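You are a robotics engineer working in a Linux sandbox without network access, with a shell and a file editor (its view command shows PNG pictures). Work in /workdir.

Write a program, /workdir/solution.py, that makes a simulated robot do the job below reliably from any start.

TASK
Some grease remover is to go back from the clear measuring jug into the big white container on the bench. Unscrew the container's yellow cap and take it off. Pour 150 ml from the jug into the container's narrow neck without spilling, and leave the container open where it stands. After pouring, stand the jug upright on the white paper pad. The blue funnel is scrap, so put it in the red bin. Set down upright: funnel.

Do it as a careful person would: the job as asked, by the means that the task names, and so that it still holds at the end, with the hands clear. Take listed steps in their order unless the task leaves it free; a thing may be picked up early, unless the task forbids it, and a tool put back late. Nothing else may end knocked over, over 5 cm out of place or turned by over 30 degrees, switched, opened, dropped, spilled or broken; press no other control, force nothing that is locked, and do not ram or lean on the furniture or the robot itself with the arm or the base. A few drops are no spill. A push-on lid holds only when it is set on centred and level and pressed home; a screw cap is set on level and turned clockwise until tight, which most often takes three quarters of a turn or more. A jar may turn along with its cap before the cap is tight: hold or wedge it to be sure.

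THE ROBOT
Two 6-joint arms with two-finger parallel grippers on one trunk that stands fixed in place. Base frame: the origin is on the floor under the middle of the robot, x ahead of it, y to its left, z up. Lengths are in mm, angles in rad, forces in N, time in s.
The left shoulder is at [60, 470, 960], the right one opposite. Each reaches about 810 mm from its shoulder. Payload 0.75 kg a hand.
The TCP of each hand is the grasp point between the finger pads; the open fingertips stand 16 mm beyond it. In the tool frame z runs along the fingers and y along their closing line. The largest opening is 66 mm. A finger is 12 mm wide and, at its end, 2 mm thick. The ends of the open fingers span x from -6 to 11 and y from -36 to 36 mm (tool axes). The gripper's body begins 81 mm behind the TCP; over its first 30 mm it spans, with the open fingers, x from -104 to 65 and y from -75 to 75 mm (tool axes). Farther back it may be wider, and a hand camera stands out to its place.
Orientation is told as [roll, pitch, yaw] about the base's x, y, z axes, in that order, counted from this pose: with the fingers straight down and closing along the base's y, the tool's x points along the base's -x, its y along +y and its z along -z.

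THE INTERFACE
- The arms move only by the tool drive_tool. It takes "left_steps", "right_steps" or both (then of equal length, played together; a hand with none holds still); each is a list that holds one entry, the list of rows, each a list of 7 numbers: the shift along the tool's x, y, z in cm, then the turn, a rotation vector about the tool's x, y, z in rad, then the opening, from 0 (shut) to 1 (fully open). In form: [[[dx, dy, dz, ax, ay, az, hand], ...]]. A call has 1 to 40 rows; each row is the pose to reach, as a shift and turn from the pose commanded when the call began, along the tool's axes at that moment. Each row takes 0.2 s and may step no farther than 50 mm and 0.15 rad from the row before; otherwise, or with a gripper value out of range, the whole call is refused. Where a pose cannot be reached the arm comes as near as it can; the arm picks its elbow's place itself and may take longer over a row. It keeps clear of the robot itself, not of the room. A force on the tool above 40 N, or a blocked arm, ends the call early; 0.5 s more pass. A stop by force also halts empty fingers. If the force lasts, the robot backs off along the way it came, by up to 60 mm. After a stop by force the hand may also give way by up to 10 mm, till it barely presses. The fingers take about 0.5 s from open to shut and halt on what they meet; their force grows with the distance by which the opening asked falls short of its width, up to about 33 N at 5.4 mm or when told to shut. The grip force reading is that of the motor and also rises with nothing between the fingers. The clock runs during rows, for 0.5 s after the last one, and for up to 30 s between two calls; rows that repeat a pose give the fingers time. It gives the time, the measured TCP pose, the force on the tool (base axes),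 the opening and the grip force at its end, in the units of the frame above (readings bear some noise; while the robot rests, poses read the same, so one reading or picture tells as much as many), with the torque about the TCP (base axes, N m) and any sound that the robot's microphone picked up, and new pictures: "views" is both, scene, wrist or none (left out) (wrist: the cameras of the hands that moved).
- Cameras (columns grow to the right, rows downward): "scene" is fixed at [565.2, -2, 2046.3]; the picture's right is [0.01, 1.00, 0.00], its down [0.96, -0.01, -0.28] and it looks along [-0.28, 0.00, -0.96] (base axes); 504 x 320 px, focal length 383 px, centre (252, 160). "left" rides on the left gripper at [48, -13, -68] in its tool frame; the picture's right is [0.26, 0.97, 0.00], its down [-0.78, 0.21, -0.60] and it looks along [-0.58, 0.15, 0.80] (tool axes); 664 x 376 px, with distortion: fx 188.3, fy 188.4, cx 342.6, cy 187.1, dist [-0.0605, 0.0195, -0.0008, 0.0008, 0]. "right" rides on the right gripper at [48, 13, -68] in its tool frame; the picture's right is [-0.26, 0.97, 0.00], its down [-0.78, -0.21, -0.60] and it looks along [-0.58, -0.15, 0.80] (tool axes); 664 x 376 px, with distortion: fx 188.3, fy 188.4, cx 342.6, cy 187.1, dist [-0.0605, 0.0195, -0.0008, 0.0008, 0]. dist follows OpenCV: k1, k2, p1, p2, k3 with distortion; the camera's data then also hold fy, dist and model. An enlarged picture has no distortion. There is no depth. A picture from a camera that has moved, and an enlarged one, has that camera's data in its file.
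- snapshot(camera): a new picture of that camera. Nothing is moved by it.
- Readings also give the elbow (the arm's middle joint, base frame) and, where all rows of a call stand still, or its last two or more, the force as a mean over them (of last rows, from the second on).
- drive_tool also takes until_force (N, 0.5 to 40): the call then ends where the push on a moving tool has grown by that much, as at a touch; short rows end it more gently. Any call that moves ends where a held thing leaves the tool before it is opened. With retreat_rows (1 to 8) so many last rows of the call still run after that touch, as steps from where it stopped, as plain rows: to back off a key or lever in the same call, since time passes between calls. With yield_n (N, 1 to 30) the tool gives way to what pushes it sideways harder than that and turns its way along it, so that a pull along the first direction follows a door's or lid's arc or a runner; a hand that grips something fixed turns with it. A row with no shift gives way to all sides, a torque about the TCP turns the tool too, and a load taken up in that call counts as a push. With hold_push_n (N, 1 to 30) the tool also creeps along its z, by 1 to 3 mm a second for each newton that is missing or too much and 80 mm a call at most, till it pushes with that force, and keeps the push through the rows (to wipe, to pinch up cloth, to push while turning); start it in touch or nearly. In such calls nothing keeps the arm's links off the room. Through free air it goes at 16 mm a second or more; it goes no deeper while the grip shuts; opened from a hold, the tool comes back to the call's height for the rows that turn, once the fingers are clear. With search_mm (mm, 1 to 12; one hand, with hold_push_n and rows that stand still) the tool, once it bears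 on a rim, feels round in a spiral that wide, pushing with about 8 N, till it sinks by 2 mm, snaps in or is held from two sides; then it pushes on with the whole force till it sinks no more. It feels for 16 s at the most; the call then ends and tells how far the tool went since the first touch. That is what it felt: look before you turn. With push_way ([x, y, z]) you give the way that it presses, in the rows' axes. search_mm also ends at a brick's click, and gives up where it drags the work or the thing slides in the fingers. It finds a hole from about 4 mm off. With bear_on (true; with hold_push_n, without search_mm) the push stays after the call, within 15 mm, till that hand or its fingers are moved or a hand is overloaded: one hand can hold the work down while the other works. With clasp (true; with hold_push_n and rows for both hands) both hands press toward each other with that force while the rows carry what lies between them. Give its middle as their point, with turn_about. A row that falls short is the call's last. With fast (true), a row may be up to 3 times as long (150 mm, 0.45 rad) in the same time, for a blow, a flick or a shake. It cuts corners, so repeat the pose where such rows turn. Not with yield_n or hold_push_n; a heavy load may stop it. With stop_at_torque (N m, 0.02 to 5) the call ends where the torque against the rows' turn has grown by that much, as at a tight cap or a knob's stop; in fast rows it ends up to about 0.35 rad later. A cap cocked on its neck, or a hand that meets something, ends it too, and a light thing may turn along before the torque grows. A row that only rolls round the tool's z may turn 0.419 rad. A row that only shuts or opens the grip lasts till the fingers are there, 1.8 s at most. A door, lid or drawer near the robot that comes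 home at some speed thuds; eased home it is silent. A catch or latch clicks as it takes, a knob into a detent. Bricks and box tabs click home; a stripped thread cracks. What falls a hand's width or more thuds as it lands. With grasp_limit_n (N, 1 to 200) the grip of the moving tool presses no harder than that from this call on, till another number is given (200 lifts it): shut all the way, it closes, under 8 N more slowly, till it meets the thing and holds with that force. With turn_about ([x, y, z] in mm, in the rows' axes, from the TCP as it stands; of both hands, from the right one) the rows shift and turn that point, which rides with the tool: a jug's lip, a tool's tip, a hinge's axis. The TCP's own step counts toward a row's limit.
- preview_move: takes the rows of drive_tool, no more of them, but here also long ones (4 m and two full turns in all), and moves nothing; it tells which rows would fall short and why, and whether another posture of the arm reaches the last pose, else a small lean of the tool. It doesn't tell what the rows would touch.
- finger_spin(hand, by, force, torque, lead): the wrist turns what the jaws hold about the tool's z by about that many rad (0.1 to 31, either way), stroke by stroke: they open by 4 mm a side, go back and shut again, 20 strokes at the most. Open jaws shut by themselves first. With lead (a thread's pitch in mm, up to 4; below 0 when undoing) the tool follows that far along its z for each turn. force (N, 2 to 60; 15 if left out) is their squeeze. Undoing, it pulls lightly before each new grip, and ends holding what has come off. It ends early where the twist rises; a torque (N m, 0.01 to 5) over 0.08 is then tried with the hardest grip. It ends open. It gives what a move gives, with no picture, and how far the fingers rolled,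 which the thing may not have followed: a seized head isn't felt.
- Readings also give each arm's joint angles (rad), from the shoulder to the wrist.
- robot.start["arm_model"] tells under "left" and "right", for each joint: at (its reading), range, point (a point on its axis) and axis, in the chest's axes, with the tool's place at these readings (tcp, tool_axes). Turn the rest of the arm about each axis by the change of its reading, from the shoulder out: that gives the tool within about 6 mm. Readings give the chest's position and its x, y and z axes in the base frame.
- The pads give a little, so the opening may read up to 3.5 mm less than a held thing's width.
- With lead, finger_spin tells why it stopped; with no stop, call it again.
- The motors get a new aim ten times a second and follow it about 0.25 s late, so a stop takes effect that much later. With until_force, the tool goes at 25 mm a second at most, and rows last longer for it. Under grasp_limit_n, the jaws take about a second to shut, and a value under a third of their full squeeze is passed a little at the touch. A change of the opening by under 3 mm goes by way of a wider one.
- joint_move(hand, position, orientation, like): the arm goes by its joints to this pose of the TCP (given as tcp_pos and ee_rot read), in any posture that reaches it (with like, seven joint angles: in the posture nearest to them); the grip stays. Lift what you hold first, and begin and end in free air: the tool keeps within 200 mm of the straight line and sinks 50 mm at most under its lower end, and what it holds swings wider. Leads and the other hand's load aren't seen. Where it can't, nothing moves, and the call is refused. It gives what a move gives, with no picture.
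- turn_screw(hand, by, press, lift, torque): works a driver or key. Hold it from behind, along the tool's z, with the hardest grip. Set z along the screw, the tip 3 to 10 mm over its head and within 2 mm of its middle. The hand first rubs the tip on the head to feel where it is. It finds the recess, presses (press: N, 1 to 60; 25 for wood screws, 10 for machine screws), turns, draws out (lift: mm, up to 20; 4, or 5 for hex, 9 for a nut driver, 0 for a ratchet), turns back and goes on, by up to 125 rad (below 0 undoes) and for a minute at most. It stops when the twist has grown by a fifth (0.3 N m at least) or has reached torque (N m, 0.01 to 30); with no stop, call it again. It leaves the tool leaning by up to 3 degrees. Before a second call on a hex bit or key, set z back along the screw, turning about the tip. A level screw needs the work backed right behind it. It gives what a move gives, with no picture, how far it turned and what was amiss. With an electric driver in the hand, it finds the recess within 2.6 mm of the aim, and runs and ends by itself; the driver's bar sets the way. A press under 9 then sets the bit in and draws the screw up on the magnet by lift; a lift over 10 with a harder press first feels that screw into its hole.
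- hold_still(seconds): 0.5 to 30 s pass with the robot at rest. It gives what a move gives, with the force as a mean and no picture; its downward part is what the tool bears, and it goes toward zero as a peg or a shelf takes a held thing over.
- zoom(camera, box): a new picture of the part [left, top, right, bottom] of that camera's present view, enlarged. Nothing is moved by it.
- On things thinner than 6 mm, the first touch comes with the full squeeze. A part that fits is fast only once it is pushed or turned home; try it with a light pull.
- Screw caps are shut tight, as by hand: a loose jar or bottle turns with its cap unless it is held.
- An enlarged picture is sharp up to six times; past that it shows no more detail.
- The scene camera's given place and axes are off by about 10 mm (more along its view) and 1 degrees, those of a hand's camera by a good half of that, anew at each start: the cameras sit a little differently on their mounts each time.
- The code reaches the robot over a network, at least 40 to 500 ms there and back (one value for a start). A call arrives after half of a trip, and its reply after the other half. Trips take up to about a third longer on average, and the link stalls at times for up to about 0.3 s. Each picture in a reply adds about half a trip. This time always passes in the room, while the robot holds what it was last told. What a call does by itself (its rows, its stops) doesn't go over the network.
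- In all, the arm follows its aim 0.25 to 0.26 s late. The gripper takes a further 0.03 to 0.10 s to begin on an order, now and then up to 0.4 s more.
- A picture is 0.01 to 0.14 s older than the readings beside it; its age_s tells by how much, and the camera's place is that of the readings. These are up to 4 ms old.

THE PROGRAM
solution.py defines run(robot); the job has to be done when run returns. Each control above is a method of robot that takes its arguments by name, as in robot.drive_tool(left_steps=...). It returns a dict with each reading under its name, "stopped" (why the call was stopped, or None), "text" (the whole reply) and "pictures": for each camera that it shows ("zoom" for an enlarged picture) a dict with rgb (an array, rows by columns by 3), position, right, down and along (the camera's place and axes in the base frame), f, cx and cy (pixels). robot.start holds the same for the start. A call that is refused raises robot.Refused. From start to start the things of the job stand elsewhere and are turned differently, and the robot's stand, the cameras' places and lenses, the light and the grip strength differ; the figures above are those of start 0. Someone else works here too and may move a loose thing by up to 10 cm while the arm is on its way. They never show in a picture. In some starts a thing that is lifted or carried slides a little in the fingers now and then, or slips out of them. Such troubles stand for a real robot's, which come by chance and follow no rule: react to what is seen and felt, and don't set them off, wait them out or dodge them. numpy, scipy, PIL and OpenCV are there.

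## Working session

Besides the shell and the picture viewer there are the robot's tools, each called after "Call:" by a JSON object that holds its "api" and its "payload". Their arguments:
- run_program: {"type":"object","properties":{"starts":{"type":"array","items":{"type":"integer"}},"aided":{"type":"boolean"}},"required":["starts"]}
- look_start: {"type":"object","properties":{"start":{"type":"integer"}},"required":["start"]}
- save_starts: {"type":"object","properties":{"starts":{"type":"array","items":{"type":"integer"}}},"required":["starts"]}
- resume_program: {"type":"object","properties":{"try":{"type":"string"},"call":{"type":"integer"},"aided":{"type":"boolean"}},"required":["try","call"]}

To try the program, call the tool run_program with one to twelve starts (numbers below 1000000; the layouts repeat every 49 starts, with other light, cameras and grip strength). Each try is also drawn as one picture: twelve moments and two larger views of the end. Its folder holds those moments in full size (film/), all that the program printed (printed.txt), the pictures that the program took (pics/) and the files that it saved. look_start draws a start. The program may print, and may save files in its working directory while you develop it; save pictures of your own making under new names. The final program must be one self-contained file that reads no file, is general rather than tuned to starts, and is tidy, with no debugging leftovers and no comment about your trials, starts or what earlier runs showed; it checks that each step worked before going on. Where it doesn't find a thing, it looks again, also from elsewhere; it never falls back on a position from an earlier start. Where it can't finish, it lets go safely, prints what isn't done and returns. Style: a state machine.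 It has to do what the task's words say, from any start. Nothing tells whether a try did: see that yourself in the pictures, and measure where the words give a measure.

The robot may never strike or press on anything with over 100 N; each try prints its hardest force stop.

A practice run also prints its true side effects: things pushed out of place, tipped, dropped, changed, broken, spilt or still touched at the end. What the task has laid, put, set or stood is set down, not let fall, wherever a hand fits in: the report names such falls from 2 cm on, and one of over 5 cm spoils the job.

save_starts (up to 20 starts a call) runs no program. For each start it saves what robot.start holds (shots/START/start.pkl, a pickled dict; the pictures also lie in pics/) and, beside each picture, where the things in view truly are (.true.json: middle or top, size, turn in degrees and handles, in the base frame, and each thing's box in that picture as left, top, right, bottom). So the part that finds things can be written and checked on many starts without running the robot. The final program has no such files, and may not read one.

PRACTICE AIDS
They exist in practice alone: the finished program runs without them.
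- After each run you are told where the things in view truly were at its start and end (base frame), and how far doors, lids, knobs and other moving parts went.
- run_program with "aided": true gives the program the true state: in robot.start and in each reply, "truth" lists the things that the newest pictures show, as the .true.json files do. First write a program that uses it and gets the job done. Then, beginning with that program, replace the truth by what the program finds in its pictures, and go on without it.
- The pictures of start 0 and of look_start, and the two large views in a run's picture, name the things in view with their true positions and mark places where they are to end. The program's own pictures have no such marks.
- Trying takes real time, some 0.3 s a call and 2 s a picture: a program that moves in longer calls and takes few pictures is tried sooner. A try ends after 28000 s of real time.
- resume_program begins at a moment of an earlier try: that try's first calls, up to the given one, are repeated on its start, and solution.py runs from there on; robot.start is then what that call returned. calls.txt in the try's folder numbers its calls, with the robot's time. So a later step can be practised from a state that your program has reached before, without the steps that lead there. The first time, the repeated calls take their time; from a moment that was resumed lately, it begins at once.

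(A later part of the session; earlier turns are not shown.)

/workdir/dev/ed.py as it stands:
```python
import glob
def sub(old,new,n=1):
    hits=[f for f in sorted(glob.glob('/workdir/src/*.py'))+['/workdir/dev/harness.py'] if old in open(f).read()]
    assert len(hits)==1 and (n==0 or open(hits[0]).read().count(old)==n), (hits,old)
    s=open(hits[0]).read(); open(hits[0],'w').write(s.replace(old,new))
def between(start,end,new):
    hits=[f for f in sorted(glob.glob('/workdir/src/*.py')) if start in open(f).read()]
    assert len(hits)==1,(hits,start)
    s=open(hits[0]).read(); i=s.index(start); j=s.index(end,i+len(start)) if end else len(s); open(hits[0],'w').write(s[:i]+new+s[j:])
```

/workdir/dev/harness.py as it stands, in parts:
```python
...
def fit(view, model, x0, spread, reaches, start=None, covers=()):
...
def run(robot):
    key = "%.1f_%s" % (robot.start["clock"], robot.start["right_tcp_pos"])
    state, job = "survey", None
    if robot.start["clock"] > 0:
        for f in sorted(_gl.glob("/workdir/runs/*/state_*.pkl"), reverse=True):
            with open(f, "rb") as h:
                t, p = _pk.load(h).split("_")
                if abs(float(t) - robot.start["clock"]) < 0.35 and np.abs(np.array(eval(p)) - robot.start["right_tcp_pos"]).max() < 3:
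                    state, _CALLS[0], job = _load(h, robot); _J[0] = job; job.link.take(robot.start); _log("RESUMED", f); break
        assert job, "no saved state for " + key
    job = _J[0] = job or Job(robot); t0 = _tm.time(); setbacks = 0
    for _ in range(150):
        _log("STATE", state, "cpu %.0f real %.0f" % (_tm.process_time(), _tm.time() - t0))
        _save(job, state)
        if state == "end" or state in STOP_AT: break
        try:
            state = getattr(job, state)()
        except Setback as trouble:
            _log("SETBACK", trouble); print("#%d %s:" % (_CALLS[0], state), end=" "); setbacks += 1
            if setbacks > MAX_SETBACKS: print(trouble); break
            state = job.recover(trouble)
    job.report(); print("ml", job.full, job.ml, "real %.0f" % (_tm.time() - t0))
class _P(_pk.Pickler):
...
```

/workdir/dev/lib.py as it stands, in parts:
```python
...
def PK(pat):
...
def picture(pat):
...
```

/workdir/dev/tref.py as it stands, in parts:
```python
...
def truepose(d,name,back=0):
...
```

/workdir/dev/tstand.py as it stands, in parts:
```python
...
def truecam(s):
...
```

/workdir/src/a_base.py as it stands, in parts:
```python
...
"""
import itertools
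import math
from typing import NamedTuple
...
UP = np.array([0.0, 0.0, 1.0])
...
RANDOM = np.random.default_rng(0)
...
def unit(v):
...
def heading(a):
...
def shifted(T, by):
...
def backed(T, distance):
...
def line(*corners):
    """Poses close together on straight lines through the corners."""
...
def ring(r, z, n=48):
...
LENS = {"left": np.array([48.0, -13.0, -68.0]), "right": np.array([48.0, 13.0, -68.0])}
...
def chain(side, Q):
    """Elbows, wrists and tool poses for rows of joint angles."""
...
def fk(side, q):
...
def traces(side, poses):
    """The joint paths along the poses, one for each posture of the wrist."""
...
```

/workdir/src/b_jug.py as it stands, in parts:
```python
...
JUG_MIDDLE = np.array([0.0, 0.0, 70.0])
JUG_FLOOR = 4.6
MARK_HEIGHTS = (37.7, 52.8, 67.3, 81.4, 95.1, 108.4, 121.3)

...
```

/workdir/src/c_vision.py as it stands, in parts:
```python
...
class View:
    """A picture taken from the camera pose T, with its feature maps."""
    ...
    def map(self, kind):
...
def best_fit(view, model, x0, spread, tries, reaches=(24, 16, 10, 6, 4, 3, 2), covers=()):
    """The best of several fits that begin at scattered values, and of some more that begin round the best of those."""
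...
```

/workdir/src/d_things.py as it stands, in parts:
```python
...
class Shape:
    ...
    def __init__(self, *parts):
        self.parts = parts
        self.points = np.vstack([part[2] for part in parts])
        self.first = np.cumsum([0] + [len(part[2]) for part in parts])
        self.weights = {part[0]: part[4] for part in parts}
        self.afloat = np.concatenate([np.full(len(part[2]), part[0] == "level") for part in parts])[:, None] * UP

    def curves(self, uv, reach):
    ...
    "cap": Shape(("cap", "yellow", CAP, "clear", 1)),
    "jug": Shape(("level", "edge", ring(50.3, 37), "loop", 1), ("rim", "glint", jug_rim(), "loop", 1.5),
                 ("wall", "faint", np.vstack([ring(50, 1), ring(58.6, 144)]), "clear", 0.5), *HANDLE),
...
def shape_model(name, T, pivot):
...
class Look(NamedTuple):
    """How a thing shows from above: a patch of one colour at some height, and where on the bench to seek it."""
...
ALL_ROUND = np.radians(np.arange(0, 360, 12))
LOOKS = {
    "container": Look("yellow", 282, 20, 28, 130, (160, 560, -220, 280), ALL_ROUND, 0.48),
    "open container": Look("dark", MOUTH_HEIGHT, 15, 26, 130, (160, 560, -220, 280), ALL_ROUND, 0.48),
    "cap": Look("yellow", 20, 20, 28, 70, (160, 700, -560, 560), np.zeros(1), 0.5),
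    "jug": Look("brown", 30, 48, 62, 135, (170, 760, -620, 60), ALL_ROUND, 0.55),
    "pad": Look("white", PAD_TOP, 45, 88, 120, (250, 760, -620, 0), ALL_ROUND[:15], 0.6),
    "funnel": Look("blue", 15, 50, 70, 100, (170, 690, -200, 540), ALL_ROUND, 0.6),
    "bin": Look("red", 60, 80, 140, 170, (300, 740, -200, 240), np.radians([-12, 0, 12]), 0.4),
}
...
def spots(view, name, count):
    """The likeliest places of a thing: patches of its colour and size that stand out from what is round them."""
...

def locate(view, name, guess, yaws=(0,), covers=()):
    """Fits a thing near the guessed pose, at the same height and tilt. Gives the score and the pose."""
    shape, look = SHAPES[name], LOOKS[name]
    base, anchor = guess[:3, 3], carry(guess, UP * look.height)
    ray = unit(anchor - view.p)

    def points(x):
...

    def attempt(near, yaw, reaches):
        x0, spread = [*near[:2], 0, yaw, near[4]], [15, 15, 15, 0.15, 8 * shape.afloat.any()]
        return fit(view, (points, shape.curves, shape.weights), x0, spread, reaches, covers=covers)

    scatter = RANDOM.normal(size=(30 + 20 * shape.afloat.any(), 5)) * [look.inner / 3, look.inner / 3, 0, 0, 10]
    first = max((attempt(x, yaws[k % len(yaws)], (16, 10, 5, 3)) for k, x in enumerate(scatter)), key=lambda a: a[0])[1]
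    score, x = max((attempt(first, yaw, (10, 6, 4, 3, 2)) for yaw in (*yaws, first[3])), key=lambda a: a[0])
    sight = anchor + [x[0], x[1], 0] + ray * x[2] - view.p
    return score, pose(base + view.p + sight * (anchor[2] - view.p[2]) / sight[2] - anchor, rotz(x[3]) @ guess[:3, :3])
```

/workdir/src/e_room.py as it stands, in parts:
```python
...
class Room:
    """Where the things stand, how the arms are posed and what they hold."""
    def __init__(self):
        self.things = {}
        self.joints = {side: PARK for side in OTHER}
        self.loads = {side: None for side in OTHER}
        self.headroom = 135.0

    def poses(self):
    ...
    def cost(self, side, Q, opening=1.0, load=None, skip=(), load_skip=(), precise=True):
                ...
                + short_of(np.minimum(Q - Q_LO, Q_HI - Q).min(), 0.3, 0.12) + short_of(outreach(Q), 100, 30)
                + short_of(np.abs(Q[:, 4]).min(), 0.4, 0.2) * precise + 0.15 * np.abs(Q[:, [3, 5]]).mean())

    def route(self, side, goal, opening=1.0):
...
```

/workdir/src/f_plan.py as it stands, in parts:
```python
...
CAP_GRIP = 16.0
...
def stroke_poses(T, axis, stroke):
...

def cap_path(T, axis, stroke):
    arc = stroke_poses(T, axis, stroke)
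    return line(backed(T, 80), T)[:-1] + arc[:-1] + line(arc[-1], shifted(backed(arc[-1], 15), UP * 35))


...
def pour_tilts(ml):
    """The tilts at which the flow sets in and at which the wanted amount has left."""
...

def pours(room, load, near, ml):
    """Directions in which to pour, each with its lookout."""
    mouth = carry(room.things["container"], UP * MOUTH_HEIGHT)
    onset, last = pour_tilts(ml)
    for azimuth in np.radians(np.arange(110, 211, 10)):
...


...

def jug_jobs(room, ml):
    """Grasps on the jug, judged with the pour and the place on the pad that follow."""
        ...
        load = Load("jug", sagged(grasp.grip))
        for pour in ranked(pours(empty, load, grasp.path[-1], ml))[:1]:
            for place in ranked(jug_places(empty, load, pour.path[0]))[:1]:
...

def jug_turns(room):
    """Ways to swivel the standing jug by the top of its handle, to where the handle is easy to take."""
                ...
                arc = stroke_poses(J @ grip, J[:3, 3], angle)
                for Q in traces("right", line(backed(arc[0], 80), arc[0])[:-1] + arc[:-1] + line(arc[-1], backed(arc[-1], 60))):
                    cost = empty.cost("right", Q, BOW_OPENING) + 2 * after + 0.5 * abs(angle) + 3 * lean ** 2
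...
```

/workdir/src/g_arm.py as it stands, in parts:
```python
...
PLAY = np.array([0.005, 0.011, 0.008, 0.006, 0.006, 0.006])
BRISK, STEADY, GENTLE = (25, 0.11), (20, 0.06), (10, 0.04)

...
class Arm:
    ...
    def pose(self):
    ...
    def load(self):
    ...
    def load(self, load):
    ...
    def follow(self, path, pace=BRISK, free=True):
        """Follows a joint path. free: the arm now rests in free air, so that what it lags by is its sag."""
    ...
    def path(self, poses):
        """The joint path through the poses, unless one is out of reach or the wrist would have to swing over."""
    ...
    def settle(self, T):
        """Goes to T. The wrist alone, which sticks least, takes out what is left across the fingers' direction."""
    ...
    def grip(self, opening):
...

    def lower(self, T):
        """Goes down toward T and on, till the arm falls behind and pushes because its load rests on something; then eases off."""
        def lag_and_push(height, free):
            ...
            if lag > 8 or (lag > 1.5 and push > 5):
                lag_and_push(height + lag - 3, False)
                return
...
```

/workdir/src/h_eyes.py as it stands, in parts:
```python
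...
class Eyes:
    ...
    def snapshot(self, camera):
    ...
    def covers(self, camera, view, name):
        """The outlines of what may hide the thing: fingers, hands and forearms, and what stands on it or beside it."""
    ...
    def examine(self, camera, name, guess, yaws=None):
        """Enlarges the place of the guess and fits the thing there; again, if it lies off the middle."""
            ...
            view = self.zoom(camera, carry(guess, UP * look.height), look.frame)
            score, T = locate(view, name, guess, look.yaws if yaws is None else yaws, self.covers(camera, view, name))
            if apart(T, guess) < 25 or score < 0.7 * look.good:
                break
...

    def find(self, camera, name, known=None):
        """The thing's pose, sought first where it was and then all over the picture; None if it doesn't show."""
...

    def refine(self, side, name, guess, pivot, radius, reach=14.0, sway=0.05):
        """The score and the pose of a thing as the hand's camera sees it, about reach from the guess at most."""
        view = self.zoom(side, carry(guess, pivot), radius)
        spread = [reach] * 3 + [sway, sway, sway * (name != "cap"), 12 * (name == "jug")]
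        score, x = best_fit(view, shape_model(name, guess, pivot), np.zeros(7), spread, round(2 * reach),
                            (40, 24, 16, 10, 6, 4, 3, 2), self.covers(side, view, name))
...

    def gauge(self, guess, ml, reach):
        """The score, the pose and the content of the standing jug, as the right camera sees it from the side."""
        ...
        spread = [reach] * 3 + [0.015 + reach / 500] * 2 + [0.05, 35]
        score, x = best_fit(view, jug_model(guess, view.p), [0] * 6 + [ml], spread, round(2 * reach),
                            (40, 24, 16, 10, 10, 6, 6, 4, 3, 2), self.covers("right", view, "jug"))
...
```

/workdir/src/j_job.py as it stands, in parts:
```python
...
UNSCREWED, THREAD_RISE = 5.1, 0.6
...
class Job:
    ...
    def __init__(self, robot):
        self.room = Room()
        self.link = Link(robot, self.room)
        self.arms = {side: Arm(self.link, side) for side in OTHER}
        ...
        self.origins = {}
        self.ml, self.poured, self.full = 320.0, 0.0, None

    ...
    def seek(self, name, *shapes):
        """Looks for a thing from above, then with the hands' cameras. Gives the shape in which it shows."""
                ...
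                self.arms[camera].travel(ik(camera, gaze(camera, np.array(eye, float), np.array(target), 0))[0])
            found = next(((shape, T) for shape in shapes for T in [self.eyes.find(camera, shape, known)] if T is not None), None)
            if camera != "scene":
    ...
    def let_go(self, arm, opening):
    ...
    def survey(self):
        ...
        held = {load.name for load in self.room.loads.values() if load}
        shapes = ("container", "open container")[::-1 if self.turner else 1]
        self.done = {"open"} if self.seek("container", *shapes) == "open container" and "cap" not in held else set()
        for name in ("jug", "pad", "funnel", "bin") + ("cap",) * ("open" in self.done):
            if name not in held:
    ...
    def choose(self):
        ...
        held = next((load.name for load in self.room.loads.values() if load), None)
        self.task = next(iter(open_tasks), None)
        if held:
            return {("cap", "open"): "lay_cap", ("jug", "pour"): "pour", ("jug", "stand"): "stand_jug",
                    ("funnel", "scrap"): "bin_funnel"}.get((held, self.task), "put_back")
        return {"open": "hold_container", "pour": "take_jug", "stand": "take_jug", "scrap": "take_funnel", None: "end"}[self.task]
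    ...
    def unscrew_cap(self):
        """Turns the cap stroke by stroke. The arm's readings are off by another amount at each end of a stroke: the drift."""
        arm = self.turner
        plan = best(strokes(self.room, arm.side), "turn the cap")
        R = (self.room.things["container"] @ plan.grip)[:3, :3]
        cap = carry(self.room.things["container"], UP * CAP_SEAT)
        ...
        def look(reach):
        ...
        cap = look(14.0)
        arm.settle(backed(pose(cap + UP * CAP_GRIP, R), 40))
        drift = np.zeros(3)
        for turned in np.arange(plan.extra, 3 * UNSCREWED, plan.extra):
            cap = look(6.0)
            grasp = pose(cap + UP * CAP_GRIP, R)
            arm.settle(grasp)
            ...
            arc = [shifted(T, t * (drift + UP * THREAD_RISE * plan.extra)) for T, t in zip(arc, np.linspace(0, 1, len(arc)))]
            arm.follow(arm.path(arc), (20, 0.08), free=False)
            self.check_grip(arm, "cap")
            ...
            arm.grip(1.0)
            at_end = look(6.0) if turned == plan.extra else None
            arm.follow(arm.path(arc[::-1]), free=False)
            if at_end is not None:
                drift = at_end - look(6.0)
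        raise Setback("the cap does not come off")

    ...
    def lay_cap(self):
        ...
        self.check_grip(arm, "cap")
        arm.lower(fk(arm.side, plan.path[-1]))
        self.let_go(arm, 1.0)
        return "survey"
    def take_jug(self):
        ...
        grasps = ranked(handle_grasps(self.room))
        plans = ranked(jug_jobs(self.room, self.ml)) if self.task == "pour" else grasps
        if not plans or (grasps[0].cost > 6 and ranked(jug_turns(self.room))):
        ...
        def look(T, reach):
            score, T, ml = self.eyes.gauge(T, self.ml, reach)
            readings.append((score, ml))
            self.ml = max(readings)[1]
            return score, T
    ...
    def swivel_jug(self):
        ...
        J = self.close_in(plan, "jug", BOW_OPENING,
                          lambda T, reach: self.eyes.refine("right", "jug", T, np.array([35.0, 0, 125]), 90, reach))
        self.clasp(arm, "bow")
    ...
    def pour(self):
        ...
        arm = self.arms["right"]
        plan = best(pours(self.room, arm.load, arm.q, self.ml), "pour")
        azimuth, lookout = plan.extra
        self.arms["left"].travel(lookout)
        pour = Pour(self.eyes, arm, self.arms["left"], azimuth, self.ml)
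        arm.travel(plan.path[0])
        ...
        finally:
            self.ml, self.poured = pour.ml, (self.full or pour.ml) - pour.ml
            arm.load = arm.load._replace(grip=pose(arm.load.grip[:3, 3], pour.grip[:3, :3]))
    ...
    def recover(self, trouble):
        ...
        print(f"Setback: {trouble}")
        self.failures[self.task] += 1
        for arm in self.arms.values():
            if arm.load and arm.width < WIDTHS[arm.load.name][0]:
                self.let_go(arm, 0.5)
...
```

```bash
cd /workdir; cat > /tmp/e2.py <<'E'
exec(open('/workdir/dev/ed.py').read())
# level prior
sub('''("level", "edge", ring(50.3, 37), "loop", 1)''','''("level", "edge", ring(50.3, JUG_FLOOR), "loop", 1)''')
sub('''        self.afloat = np.concatenate([np.full(len(part[2]), part[0] == "level") for part in parts])[:, None] * UP
''','''        self.afloat = np.concatenate([np.full(len(part[2]), part[0] == "level") for part in parts])[:, None] * UP * RISE_PER_ML
''')
sub('''JUG_FLOOR = 4.6
''','''JUG_FLOOR, RISE_PER_ML = 4.6, 0.13
''')
sub('''def locate(view, name, guess, yaws=(0,), covers=()):
    """Fits a thing near the guessed pose, at the same height and tilt. Gives the score and the pose."""''',
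'''def locate(view, name, guess, yaws, covers, ml):
    """Fits a thing near the guessed pose, at the same height and tilt; a jug holds about ml. Gives the score and the pose."""''')
between('''    def attempt(near, yaw, reaches):''','''    sight = anchor''','''    def attempt(near, yaw, reaches):
        x0, spread = [*near[:2], 0, yaw, ml], [15, 15, 8, 0.15, 30 * shape.afloat.any()]
        return fit(view, (points, shape.curves, shape.weights), x0, spread, reaches, covers=covers)

    scatter = RANDOM.normal(0, look.inner / 3, (30 + 50 * shape.afloat.any(), 2))
    first = max((attempt(x, yaws[k % len(yaws)], (16, 10, 5, 3)) for k, x in enumerate(scatter)), key=lambda a: a[0])[1]
    score, x = max((attempt(first, yaw, (10, 6, 4, 3, 2)) for yaw in (*yaws, first[3])), key=lambda a: a[0])
''')
sub('''self.covers(camera, view, name))
            if apart''','''self.covers(camera, view, name), self.room.ml)
            if apart''')
sub('''12 * (name == "jug")]
        score, x = best_fit(view, shape_model(name, guess, pivot), np.zeros(7), spread''','''30 * (name == "jug")]
        score, x = best_fit(view, shape_model(name, guess, pivot), [0] * 6 + [self.room.ml], spread''')
sub('''    def gauge(self, guess, ml, reach):''','''    def gauge(self, guess, reach):''')
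sub('''[0] * 6 + [ml], spread, round(2 * reach),''','''[0] * 6 + [self.room.ml], spread, round(2 * reach),''')
sub('''        self.headroom = 135.0
''','''        self.ml = 310.0  # what the jug is thought to hold
        self.headroom = 135.0
        self.whim = 0.0  # the random part of a plan's cost, by which a new attempt differs from one that failed
''')
sub('''        room = Room()
        room.things = {name''','''        room = copy.copy(self)
        room.things = {name''')
sub('''import itertools
''','''import copy
import itertools
''')
sub('''+ 0.15 * np.abs(Q[:, [3, 5]]).mean())''','''+ 0.15 * np.abs(Q[:, [3, 5]]).mean()
                + RANDOM.uniform(0, self.whim))''')
sub('''        self.ml, self.poured, self.full = 320.0, 0.0, None''','''        self.poured, self.full = 0.0, None''')
sub('''jug_jobs(self.room, self.ml)''','''jug_jobs(self.room)''')
sub('''def jug_jobs(room, ml):''','''def jug_jobs(room):''')
sub('''pours(empty, load, grasp.path[-1], ml)''','''pours(empty, load, grasp.path[-1])''')
sub('''def pours(room, load, near, ml):''','''def pours(room, load, near):''')
sub('''onset, last = pour_tilts(ml)''','''onset, last = pour_tilts(room.ml)''')
sub('''self.eyes.gauge(T, self.ml, reach)''','''self.eyes.gauge(T, reach)''')
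sub('''self.ml = max(readings)[1]''','''self.room.ml = max(readings)[1]''')
sub('''pours(self.room, arm.load, arm.q, self.ml)''','''pours(self.room, arm.load, arm.q)''')
sub('''self.arms["left"], azimuth, self.ml)''','''self.arms["left"], azimuth, self.room.ml)''')
sub('''self.ml, self.poured = pour.ml''','''self.room.ml, self.poured = pour.ml''')
sub('''job.full, job.ml''','''job.full, job.room.ml''')
# find
between('''    def find(self, camera, name, known=None):''','''    def refine(self, side''','''    def find(self, camera, shapes, known=None):
        """The shape in which a thing shows, and its pose, or None. It is sought first where it was, then all over the picture."""
        def guesses():
            yield from [] if known is None else [known]
            view = self.view(camera, self.overview) if camera == "scene" else self.snapshot(camera)
            yield from itertools.chain(*zip(*(spots(view, shape, 4) for shape in shapes)))

        lead, found = 0.0, None
        for guess in guesses():
            for shape in shapes:
                score, T = self.examine(camera, shape, guess)
                if score - LOOKS[shape].good > lead:
                    lead, found = score - LOOKS[shape].good, (shape, T)
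            if lead > 0.1:
                break
        return found

''')
sub('''found = next(((shape, T) for shape in shapes for T in [self.eyes.find(camera, shape, known)] if T is not None), None)''','''found = self.eyes.find(camera, shapes, known)''')
sub('''        shapes = ("container", "open container")[::-1 if self.turner else 1]
        self.done = {"open"} if self.seek("container", *shapes) == "open container" and "cap" not in held else set()
''','''        is_open = self.seek("container", "container", "open container") == "open container"
        self.done = {"open"} if is_open and "cap" not in held else set()
''')
sub('''"container": Look("yellow", 282, 20, 28, 130, (160, 560, -220, 280), ALL_ROUND, 0.48)''','''"container": Look("yellow", 282, 20, 28, 130, (160, 560, -220, 280), ALL_ROUND, 0.45)''')
sub('''(160, 560, -220, 280), ALL_ROUND, 0.48)''','''(160, 560, -220, 280), ALL_ROUND, 0.45)''')
sub('''(170, 760, -620, 60), ALL_ROUND, 0.55)''','''(170, 760, -620, 60), ALL_ROUND, 0.46)''')
sub('''ALL_ROUND[:15], 0.6)''','''ALL_ROUND[:15], 0.66)''')
sub('''(170, 690, -200, 540), ALL_ROUND, 0.6)''','''(170, 690, -200, 540), ALL_ROUND, 0.42)''')
sub('''np.radians([-12, 0, 12]), 0.4)''','''np.radians([-12, 0, 12]), 0.36)''')
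# cap rehearsal
sub('''def cap_path(T, axis, stroke):
    arc = stroke_poses(T, axis, stroke)
    return line(backed(T, 80), T)[:-1] + arc[:-1] + line(arc[-1], shifted(backed(arc[-1], 15), UP * 35))
''','''def hovering(T):
    return shifted(backed(T, 40), UP * 10)


def cap_path(T, axis, stroke):
    """A stroke in the air and back, one with the cap, and the lift."""
    air, arc = stroke_poses(hovering(T), axis, stroke), stroke_poses(T, axis, stroke)
    return (line(backed(T, 80), air[0])[:-1] + air + air[-2:0:-1] + line(air[0], T)[:-1] + arc[:-1]
            + line(arc[-1], shifted(backed(arc[-1], 15), UP * 35)))
''')
sub('''        """Turns the cap stroke by stroke. The arm's readings are off by another amount at each end of a stroke: the drift."""''',
'''        """Turns the cap stroke by stroke.

        The arm's readings are off by another amount at each end of a stroke; a stroke in the air measures this drift.
        """''')
sub('''        arm.settle(backed(pose(cap + UP * CAP_GRIP, R), 40))
        drift = np.zeros(3)
        for turned in np.arange(plan.extra, 3 * UNSCREWED, plan.extra):
            cap = look(6.0)
            grasp''','''        air = stroke_poses(hovering(pose(cap + UP * CAP_GRIP, R)), cap, plan.extra)
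        arm.settle(air[0])
        arm.follow(arm.path(air), TURNING)
        at_end = look(14.0)
        arm.follow(arm.path(air[::-1]))
        cap = look(6.0)
        drift = at_end - cap
        for turned in np.arange(plan.extra, 3 * UNSCREWED, plan.extra):
            grasp''')
sub('''arm.follow(arm.path(arc), (20, 0.08), free=False)''','''arm.follow(arm.path(arc), TURNING, free=False)''')
sub('''            at_end = look(6.0) if turned == plan.extra else None
            arm.follow(arm.path(arc[::-1]), free=False)
            if at_end is not None:
                drift = at_end - look(6.0)
''','''            arm.follow(arm.path(arc[::-1]), free=False)
            cap = look(6.0)
''')
sub('''BRISK, STEADY, GENTLE = (25, 0.11), (20, 0.06), (10, 0.04)''','''BRISK, TURNING, STEADY, GENTLE = (25, 0.11), (20, 0.08), (20, 0.06), (10, 0.04)  # mm and rad a row''')
# lower
sub('''    def lower(self, T):
        """Goes down toward T and on, till the arm falls behind and pushes because its load rests on something; then eases off."""''',
'''    def lower(self, T, press=3.0):
        """Goes down toward T and on, till the arm falls behind and pushes because its load rests on something.

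        Then it eases off, so that its aim lies only press mm too deep.
        """''')
sub('''height + lag - 3''','''height + lag - press''')
sub('''        arm.lower(fk(arm.side, plan.path[-1]))
        self.let_go(arm, 1.0)''','''        arm.lower(fk(arm.side, plan.path[-1]), -3.0)
        self.let_go(arm, 0.9)''')
# swivel
sub('''def jug_turns(room):''','''def overlooking(grip, distance):
    """The hand, turned as for that grip, with its camera so far from the jug and aimed at it."""
    R = grip[:3, :3]
    return pose([40, 0, 100] - R @ (LENS["right"] + distance * unit([-0.25, -0.1, 1])), R)


def jug_turns(room):''')
sub('''                for Q in traces("right", line(backed(arc[0], 80), arc[0])[:-1] + arc[:-1] + line(arc[-1], backed(arc[-1], 60))):''',
'''                way_in = line(J @ overlooking(grip, 230), J @ overlooking(grip, 175), backed(arc[0], 45), arc[0])
                for Q in traces("right", way_in[:-1] + arc[:-1] + line(arc[-1], backed(arc[-1], 60))):''')
sub('''self.eyes.refine("right", "jug", T, np.array([35.0, 0, 125]), 90, reach))''','''self.eyes.refine("right", "jug", T, np.array([20.0, 0, 125]), 85 + reach, reach),
                          overlooking(plan.grip, 175))''')
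# whim
sub('''        self.task = next(iter(open_tasks), None)
''','''        task = next(iter(open_tasks), None)
        if task != self.task:
            self.task, self.room.whim = task, 0.0
''')
sub('''        self.failures[self.task] += 1
        for arm''','''        self.failures[self.task] += 1
        self.room.whim = min(self.room.whim + 1.5, 4.0)
        for arm''')
E
python3 /tmp/e2.py; grep -n "self.ml" src/j_job.py; cat dev/tplan.py; cat > dev/tloc.py <<'E'
exec(open('/workdir/dev/tref.py').read())
R=pickle.load(open('/workdir/dev/truecam.pkl','rb'))
def items():
    out=[]
    for f in sorted(glob.glob('/workdir/runs/03[45]_*/log.txt')):
        n=0; st=''; poured=False; last=None
        for l in open(f):
            m=re.search(r'STATE (\w+)',l)
            if m: st=m[1]; poured|=st=='pour'; fresh=True
            if 'examine scene pad' in l: fresh=True
            m=re.search(r'(v\d+_jug) ',l)
            if m and 'examine scene' in l and fresh and (st=='stand_jug' and n<4 or st=='survey' and last!=poured):
                out.append((f[len('/workdir/runs/'):-7]+m[1]+'.pk',st,150 if poured else 310)); fresh=False
                if st=='survey': last=poured
                else: n+=1
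    return out
def go(it):
    f,st,ml=it; v,d=PK(f); s=int(re.search(r'start(\d+)',f)[1]); v=View(d['picture'],R[s][1],d['gains'])
    t=[t for t in d['truth'] if t['name'].endswith('jug')][0]; G=truepose(d,'jug',14); G[2,3]=t['foot_top_z'][0]
    out=[]
    for k in range(2):
        off=heading(RANDOM.uniform(0,7))*(12,30)[k]
        t0=time.time(); sc,T=locate(v,'jug',shifted(G,off),(0,),d['covers'],ml); out.append('%.2f %s'%(sc,(T[:2,3]-G[:2,3]).round()))
    return f[:17],st,ml,*out,'%.1fs'%(time.time()-t0)
if __name__=='__main__':
    for r in Pool(2).map(go,items()): print(*r)
E
time python3 dev/tloc.py | awk '{printf "%-75s", $0; if(NR%2==0) print ""}'
```

```text
exec(open('/workdir/dev/lib.py').read())
what=sys.argv[1]
for s in eval(sys.argv[2]):
    r=true_room(s); t0=time.time(); out=''
    try:
      if what=='open':
        p=plan_opening(r); t=p.extra; C=r.things['container']
        out='%s yaw %d cost %.1f hold %s bend %.2f | turn %s stroke %.2f cost %.1f bend %.2f'%(p.side,D(yaw_of(C)),p.cost,azdip(p.grip),p.path[:,2].min()-CRANK,azdip(C@t.grip),t.extra,t.cost,t.path[:,2].min()-CRANK)
        n=len(r.route(p.side,p.path[0])); r.joints[p.side]=p.path[-1]; m=len(r.route(t.side,t.path[0])); r.joints[p.side]=PARK; r.joints[t.side]=t.path[-1]
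        r.loads[t.side]=Load('cap',shifted(t.grip,-UP*264)); c=best(cap_places(r,t.side,lambda p:np.ones(len(p),bool)),'lay'); out+=' | cap %s %.1f routes %d %d %d'%(c.extra[:2].round(),c.cost,n,m,len(r.route(t.side,c.path[0])))
      if what=='jug':
        ps=ranked(jug_jobs(r,320)); out='yaw %4d direct %s '%(D(yaw_of(r.things['jug'])),'%.1f'%ps[0].cost if ps else '-'); g=min((p.cost for p in handle_grasps(r)),default=math.inf); out+='(grasp %.1f) '%g
        if g>6 or not ps:
            t=best(jug_turns(r),'turn'); out+='turn %d cost %.1f dip %d '%(D(t.extra),t.cost,azdip(t.grip)[1]); r.route('right',t.path[0]); r.things['jug']=r.things['jug']@pose([0,0,0],rotz(t.extra)); ps=ranked(jug_jobs(r,320))
        p=best(ps,'jug'); o=p.extra; out+='| cost %.1f dip %d psi %d pour %.1f bend %.2f q4 %.2f'%(p.cost,azdip(p.grip)[1],D(o.extra[0]),o.cost,o.path[:,2].min()-CRANK,np.abs(o.path[:,4]).min())
        n=len(r.route('right',p.path[0])); J=r.things.pop('jug'); ld=r.loads['right']=Load('jug',sagged(p.grip),JUG_CARRY_TILT); r.joints['right']=trace('right',[shifted(J@ld.grip,UP*60)],p.path[-1])[0]
        k=len(r.route('left',o.extra[1])); r.joints['left']=o.extra[1]; m=len(r.route('right',o.path[0])); r.joints['right']=o.path[0]; pl=best(jug_places(r,ld,o.path[0]),'place'); out+=' place %d %.1f'%(D(yaw_of(pl.extra)),pl.cost); out+=' routes %s'%[n,k,m,len(r.route('right',pl.path[0]))]
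      if what=='fun':
        p=best(funnel_jobs(r),'funnel'); o=p.extra; B=r.things['bin']; out='roll %d z %d '%(p.grip[2,0]>0,p.grip[2,3]); out+='cost %.1f grip %s place %.1f %s y %.0f top %s bend %.2f'%(p.cost,azdip(p.grip),o.cost,azdip(o.extra[-1]@p.grip),(inverse(B)@o.extra[-1])[1,3],azdip(o.extra[0]@p.grip),o.path[:,2].min()-CRANK)
        n=len(r.route('left',p.path[0])); F=r.things.pop('funnel'); ld=r.loads['left']=Load('funnel',p.grip,0.8); r.joints['left']=trace('left',[shifted(F@ld.grip,UP*40)],p.path[-1])[0]
        out+=' gap %.0f'%r.gaps('left',o.path,.3,ld,load_skip=('bench',)).min(); out+=' routes %s'%[n,len(r.route('left',o.path[0]))]
    except Setback as e: out+=' FAIL %s'%e
    print('%2d'%s,out,'%.1fs'%(time.time()-t0),flush=True)
034_start0/v007_j survey 310 0.84 [-0.  2.] 0.84 [-0.  2.] 1.9s            034_start0/v188_j stand_jug 150 0.58 [-2.  1.] 0.58 [-2.  1.] 1.8s         
034_start0/v202_j stand_jug 150 0.71 [-0.  1.] 0.71 [-0.  1.] 1.8s         034_start0/v208_j survey 150 0.70 [-0.  0.] 0.70 [-0.  0.] 1.9s            
034_start10/v007_ survey 310 0.11 [16. 42.] 0.10 [32.  9.] 0.8s            034_start10/v199_ stand_jug 150 0.56 [ 4. -1.] 0.56 [ 4. -1.] 1.6s         
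034_start10/v212_ stand_jug 150 0.69 [ 2. -2.] 0.69 [ 2. -2.] 1.5s         034_start10/v221_ survey 150 0.75 [-0.  1.] 0.75 [-0.  1.] 1.9s            
034_start11/v007_ survey 310 0.76 [-1.  0.] 0.77 [-1.  0.] 1.8s            034_start11/v217_ stand_jug 150 0.78 [-1. -0.] 0.78 [-1. -0.] 1.6s         
034_start11/v233_ stand_jug 150 0.77 [ 2. -3.] 0.78 [ 2. -3.] 1.8s         034_start11/v239_ survey 150 0.80 [-1.  1.] 0.80 [-1.  1.] 2.0s            
034_start2/v010_j survey 310 0.81 [0. 1.] 0.81 [0. 1.] 2.0s                034_start2/v261_j stand_jug 150 0.63 [-1.  1.] 0.60 [-1.  1.] 1.7s         
034_start2/v274_j stand_jug 150 0.68 [-0. -1.] 0.70 [-0. -0.] 1.8s         034_start2/v284_j survey 150 0.81 [-1.  0.] 0.81 [-1.  0.] 1.9s            
034_start26/v007_ survey 310 0.82 [0. 1.] 0.82 [0. 1.] 2.0s                034_start26/v248_ stand_jug 150 0.73 [ 2. -2.] 0.73 [ 2. -2.] 1.6s         
034_start26/v264_ stand_jug 150 0.70 [ 1. -3.] 0.75 [ 1. -3.] 1.8s         034_start26/v271_ survey 150 0.79 [-1.  1.] 0.79 [-1.  1.] 2.0s            
034_start30/v007_ survey 310 0.00 [-15. -15.] 0.00 [-23. -20.] 0.1s        034_start30/v307_ stand_jug 150 0.58 [2. 1.] 0.58 [2. 1.] 1.7s             
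034_start30/v322_ stand_jug 150 0.72 [ 2. -2.] 0.72 [ 2. -2.] 1.6s         034_start30/v329_ survey 150 0.85 [1. 1.] 0.85 [1. 1.] 1.7s                
034_start6/v007_j survey 310 0.78 [-1.  1.] 0.78 [-1.  1.] 1.8s            034_start7/v007_j survey 310 0.77 [-1.  2.] 0.77 [-1.  2.] 1.9s            
034_start7/v203_j stand_jug 150 0.67 [-2.  1.] 0.70 [-2.  1.] 1.8s         034_start7/v220_j stand_jug 150 0.72 [0. 0.] 0.72 [0. 0.] 2.0s             
034_start7/v226_j survey 150 0.75 [-2.  2.] 0.75 [-2.  2.] 1.9s            034_start8/v007_j survey 310 0.80 [-1.  1.] 0.80 [-1.  1.] 1.9s            
034_start8/v268_j stand_jug 150 0.67 [-2.  1.] 0.68 [-1.  1.] 1.5s         034_start8/v281_j stand_jug 150 0.60 [ 2. -1.] 0.55 [ 2. -1.] 1.9s         
034_start8/v296_j stand_jug 150 0.63 [ 1. -1.] 0.63 [ 1. -1.] 1.7s         034_start8/v302_j survey 150 0.69 [-1.  2.] 0.64 [-1.  2.] 2.0s            
034_start9/v007_j survey 310 0.76 [-0.  1.] 0.76 [-0.  1.] 2.0s            034_start9/v261_j stand_jug 150 0.72 [ 1. -2.] 0.72 [ 1. -2.] 2.0s         
034_start9/v273_j stand_jug 150 0.79 [ 2. -3.] 0.79 [ 2. -3.] 2.2s         034_start9/v280_j survey 150 0.79 [1. 2.] 0.79 [1. 2.] 2.3s                
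035_start12/v007_ survey 310 0.85 [1. 2.] 0.85 [1. 2.] 2.3s                035_start12/v193_ stand_jug 150 0.77 [-2.  1.] 0.77 [-2.  1.] 1.9s         
035_start12/v208_ stand_jug 150 0.70 [ 0. -2.] 0.70 [ 0. -2.] 1.9s         035_start12/v214_ survey 150 0.81 [0. 1.] 0.81 [0. 1.] 1.9s                
035_start13/v007_ survey 310 0.77 [-1.  1.] 0.77 [-1.  1.] 2.0s            035_start13/v260_ stand_jug 150 0.56 [-2.  2.] 0.56 [-2.  2.] 1.5s         
035_start13/v275_ stand_jug 150 0.62 [-0. -0.] 0.62 [-0. -0.] 1.5s         035_start13/v296_ stand_jug 150 0.49 [-1.  1.] 0.45 [-1.  1.] 1.9s         
035_start13/v315_ stand_jug 150 0.57 [ 0. -1.] 0.57 [ 0. -1.] 1.6s         035_start13/v322_ survey 150 0.72 [-1.  2.] 0.71 [-1.  2.] 2.0s            
035_start14/v007_ survey 310 0.79 [-0.  0.] 0.79 [-0.  0.] 2.0s            035_start14/v192_ stand_jug 150 0.64 [3. 1.] 0.64 [3. 1.] 1.9s             
035_start14/v205_ stand_jug 150 0.53 [4. 0.] 0.51 [ 4. -0.] 2.1s           035_start14/v215_ survey 150 0.65 [-1.  1.] 0.66 [-1.  1.] 2.2s            
035_start15/v007_ survey 310 0.76 [-0.  1.] 0.76 [-0.  1.] 2.1s            035_start15/v179_ stand_jug 150 0.63 [0. 2.] 0.62 [-0.  2.] 1.8s           
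035_start15/v192_ stand_jug 150 0.70 [-1. -2.] 0.71 [-1. -2.] 1.7s         035_start15/v208_ stand_jug 150 0.72 [-2. -2.] 0.70 [-2. -2.] 1.9s         
035_start15/v215_ survey 150 0.81 [-1.  2.] 0.81 [-1.  2.] 1.9s            035_start16/v007_ survey 310 0.72 [-2.  1.] 0.72 [-2.  1.] 1.9s            
035_start16/v174_ stand_jug 150 0.63 [ 0. -1.] 0.63 [ 0. -1.] 1.5s         035_start16/v189_ stand_jug 150 0.70 [ 0. -3.] 0.71 [ 0. -3.] 1.8s         
035_start16/v195_ survey 150 0.71 [-2.  2.] 0.71 [-2.  2.] 1.7s            035_start17/v007_ survey 310 0.72 [0. 1.] 0.72 [0. 1.] 1.9s                
035_start17/v269_ stand_jug 150 0.44 [-0. -2.] 0.44 [-0. -2.] 1.6s         035_start17/v295_ stand_jug 150 0.45 [ 0. -2.] 0.45 [ 0. -2.] 1.7s         
035_start17/v318_ stand_jug 150 0.44 [-1. -2.] 0.44 [-1. -2.] 1.6s         035_start17/v347_ stand_jug 150 0.46 [-1. -3.] 0.46 [-1. -3.] 1.6s         
035_start18/v007_ survey 310 0.72 [-1.  1.] 0.72 [-1.  1.] 2.0s            035_start19/v007_ survey 310 0.80 [-1.  1.] 0.80 [-1.  1.] 2.0s            
035_start20/v007_ survey 310 0.75 [-2.  1.] 0.75 [-2.  1.] 2.1s            035_start20/v171_ stand_jug 150 0.50 [ 4. -4.] 0.48 [ 6. -5.] 1.8s         
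035_start20/v182_ stand_jug 150 0.60 [ 3. -4.] 0.59 [ 3. -4.] 1.7s         035_start20/v199_ stand_jug 150 0.58 [ 5. -6.] 0.60 [ 3. -4.] 2.0s         
035_start20/v209_ survey 150 0.78 [-2.  0.] 0.77 [-2.  0.] 2.1s            035_start21/v007_ survey 310 0.80 [1. 0.] 0.80 [1. 0.] 2.0s                
035_start22/v007_ survey 310 0.71 [ 0. -0.] 0.71 [ 0. -0.] 2.1s            035_start6/v007_j survey 310 0.78 [-1.  1.] 0.78 [-1.  1.] 2.2s            
035_start6/v226_j stand_jug 150 0.71 [-2. -2.] 0.70 [-2. -2.] 2.0s         035_start6/v237_j stand_jug 150 0.73 [-1. -4.] 0.74 [-1. -4.] 1.8s         
035_start6/v251_j stand_jug 150 0.71 [-1. -2.] 0.74 [-1. -3.] 1.7s         035_start6/v257_j survey 150 0.78 [-1.  2.] 0.78 [-1.  2.] 2.3s            
real	2m35.303s
user	4m52.366s
sys	0m0.300s
```

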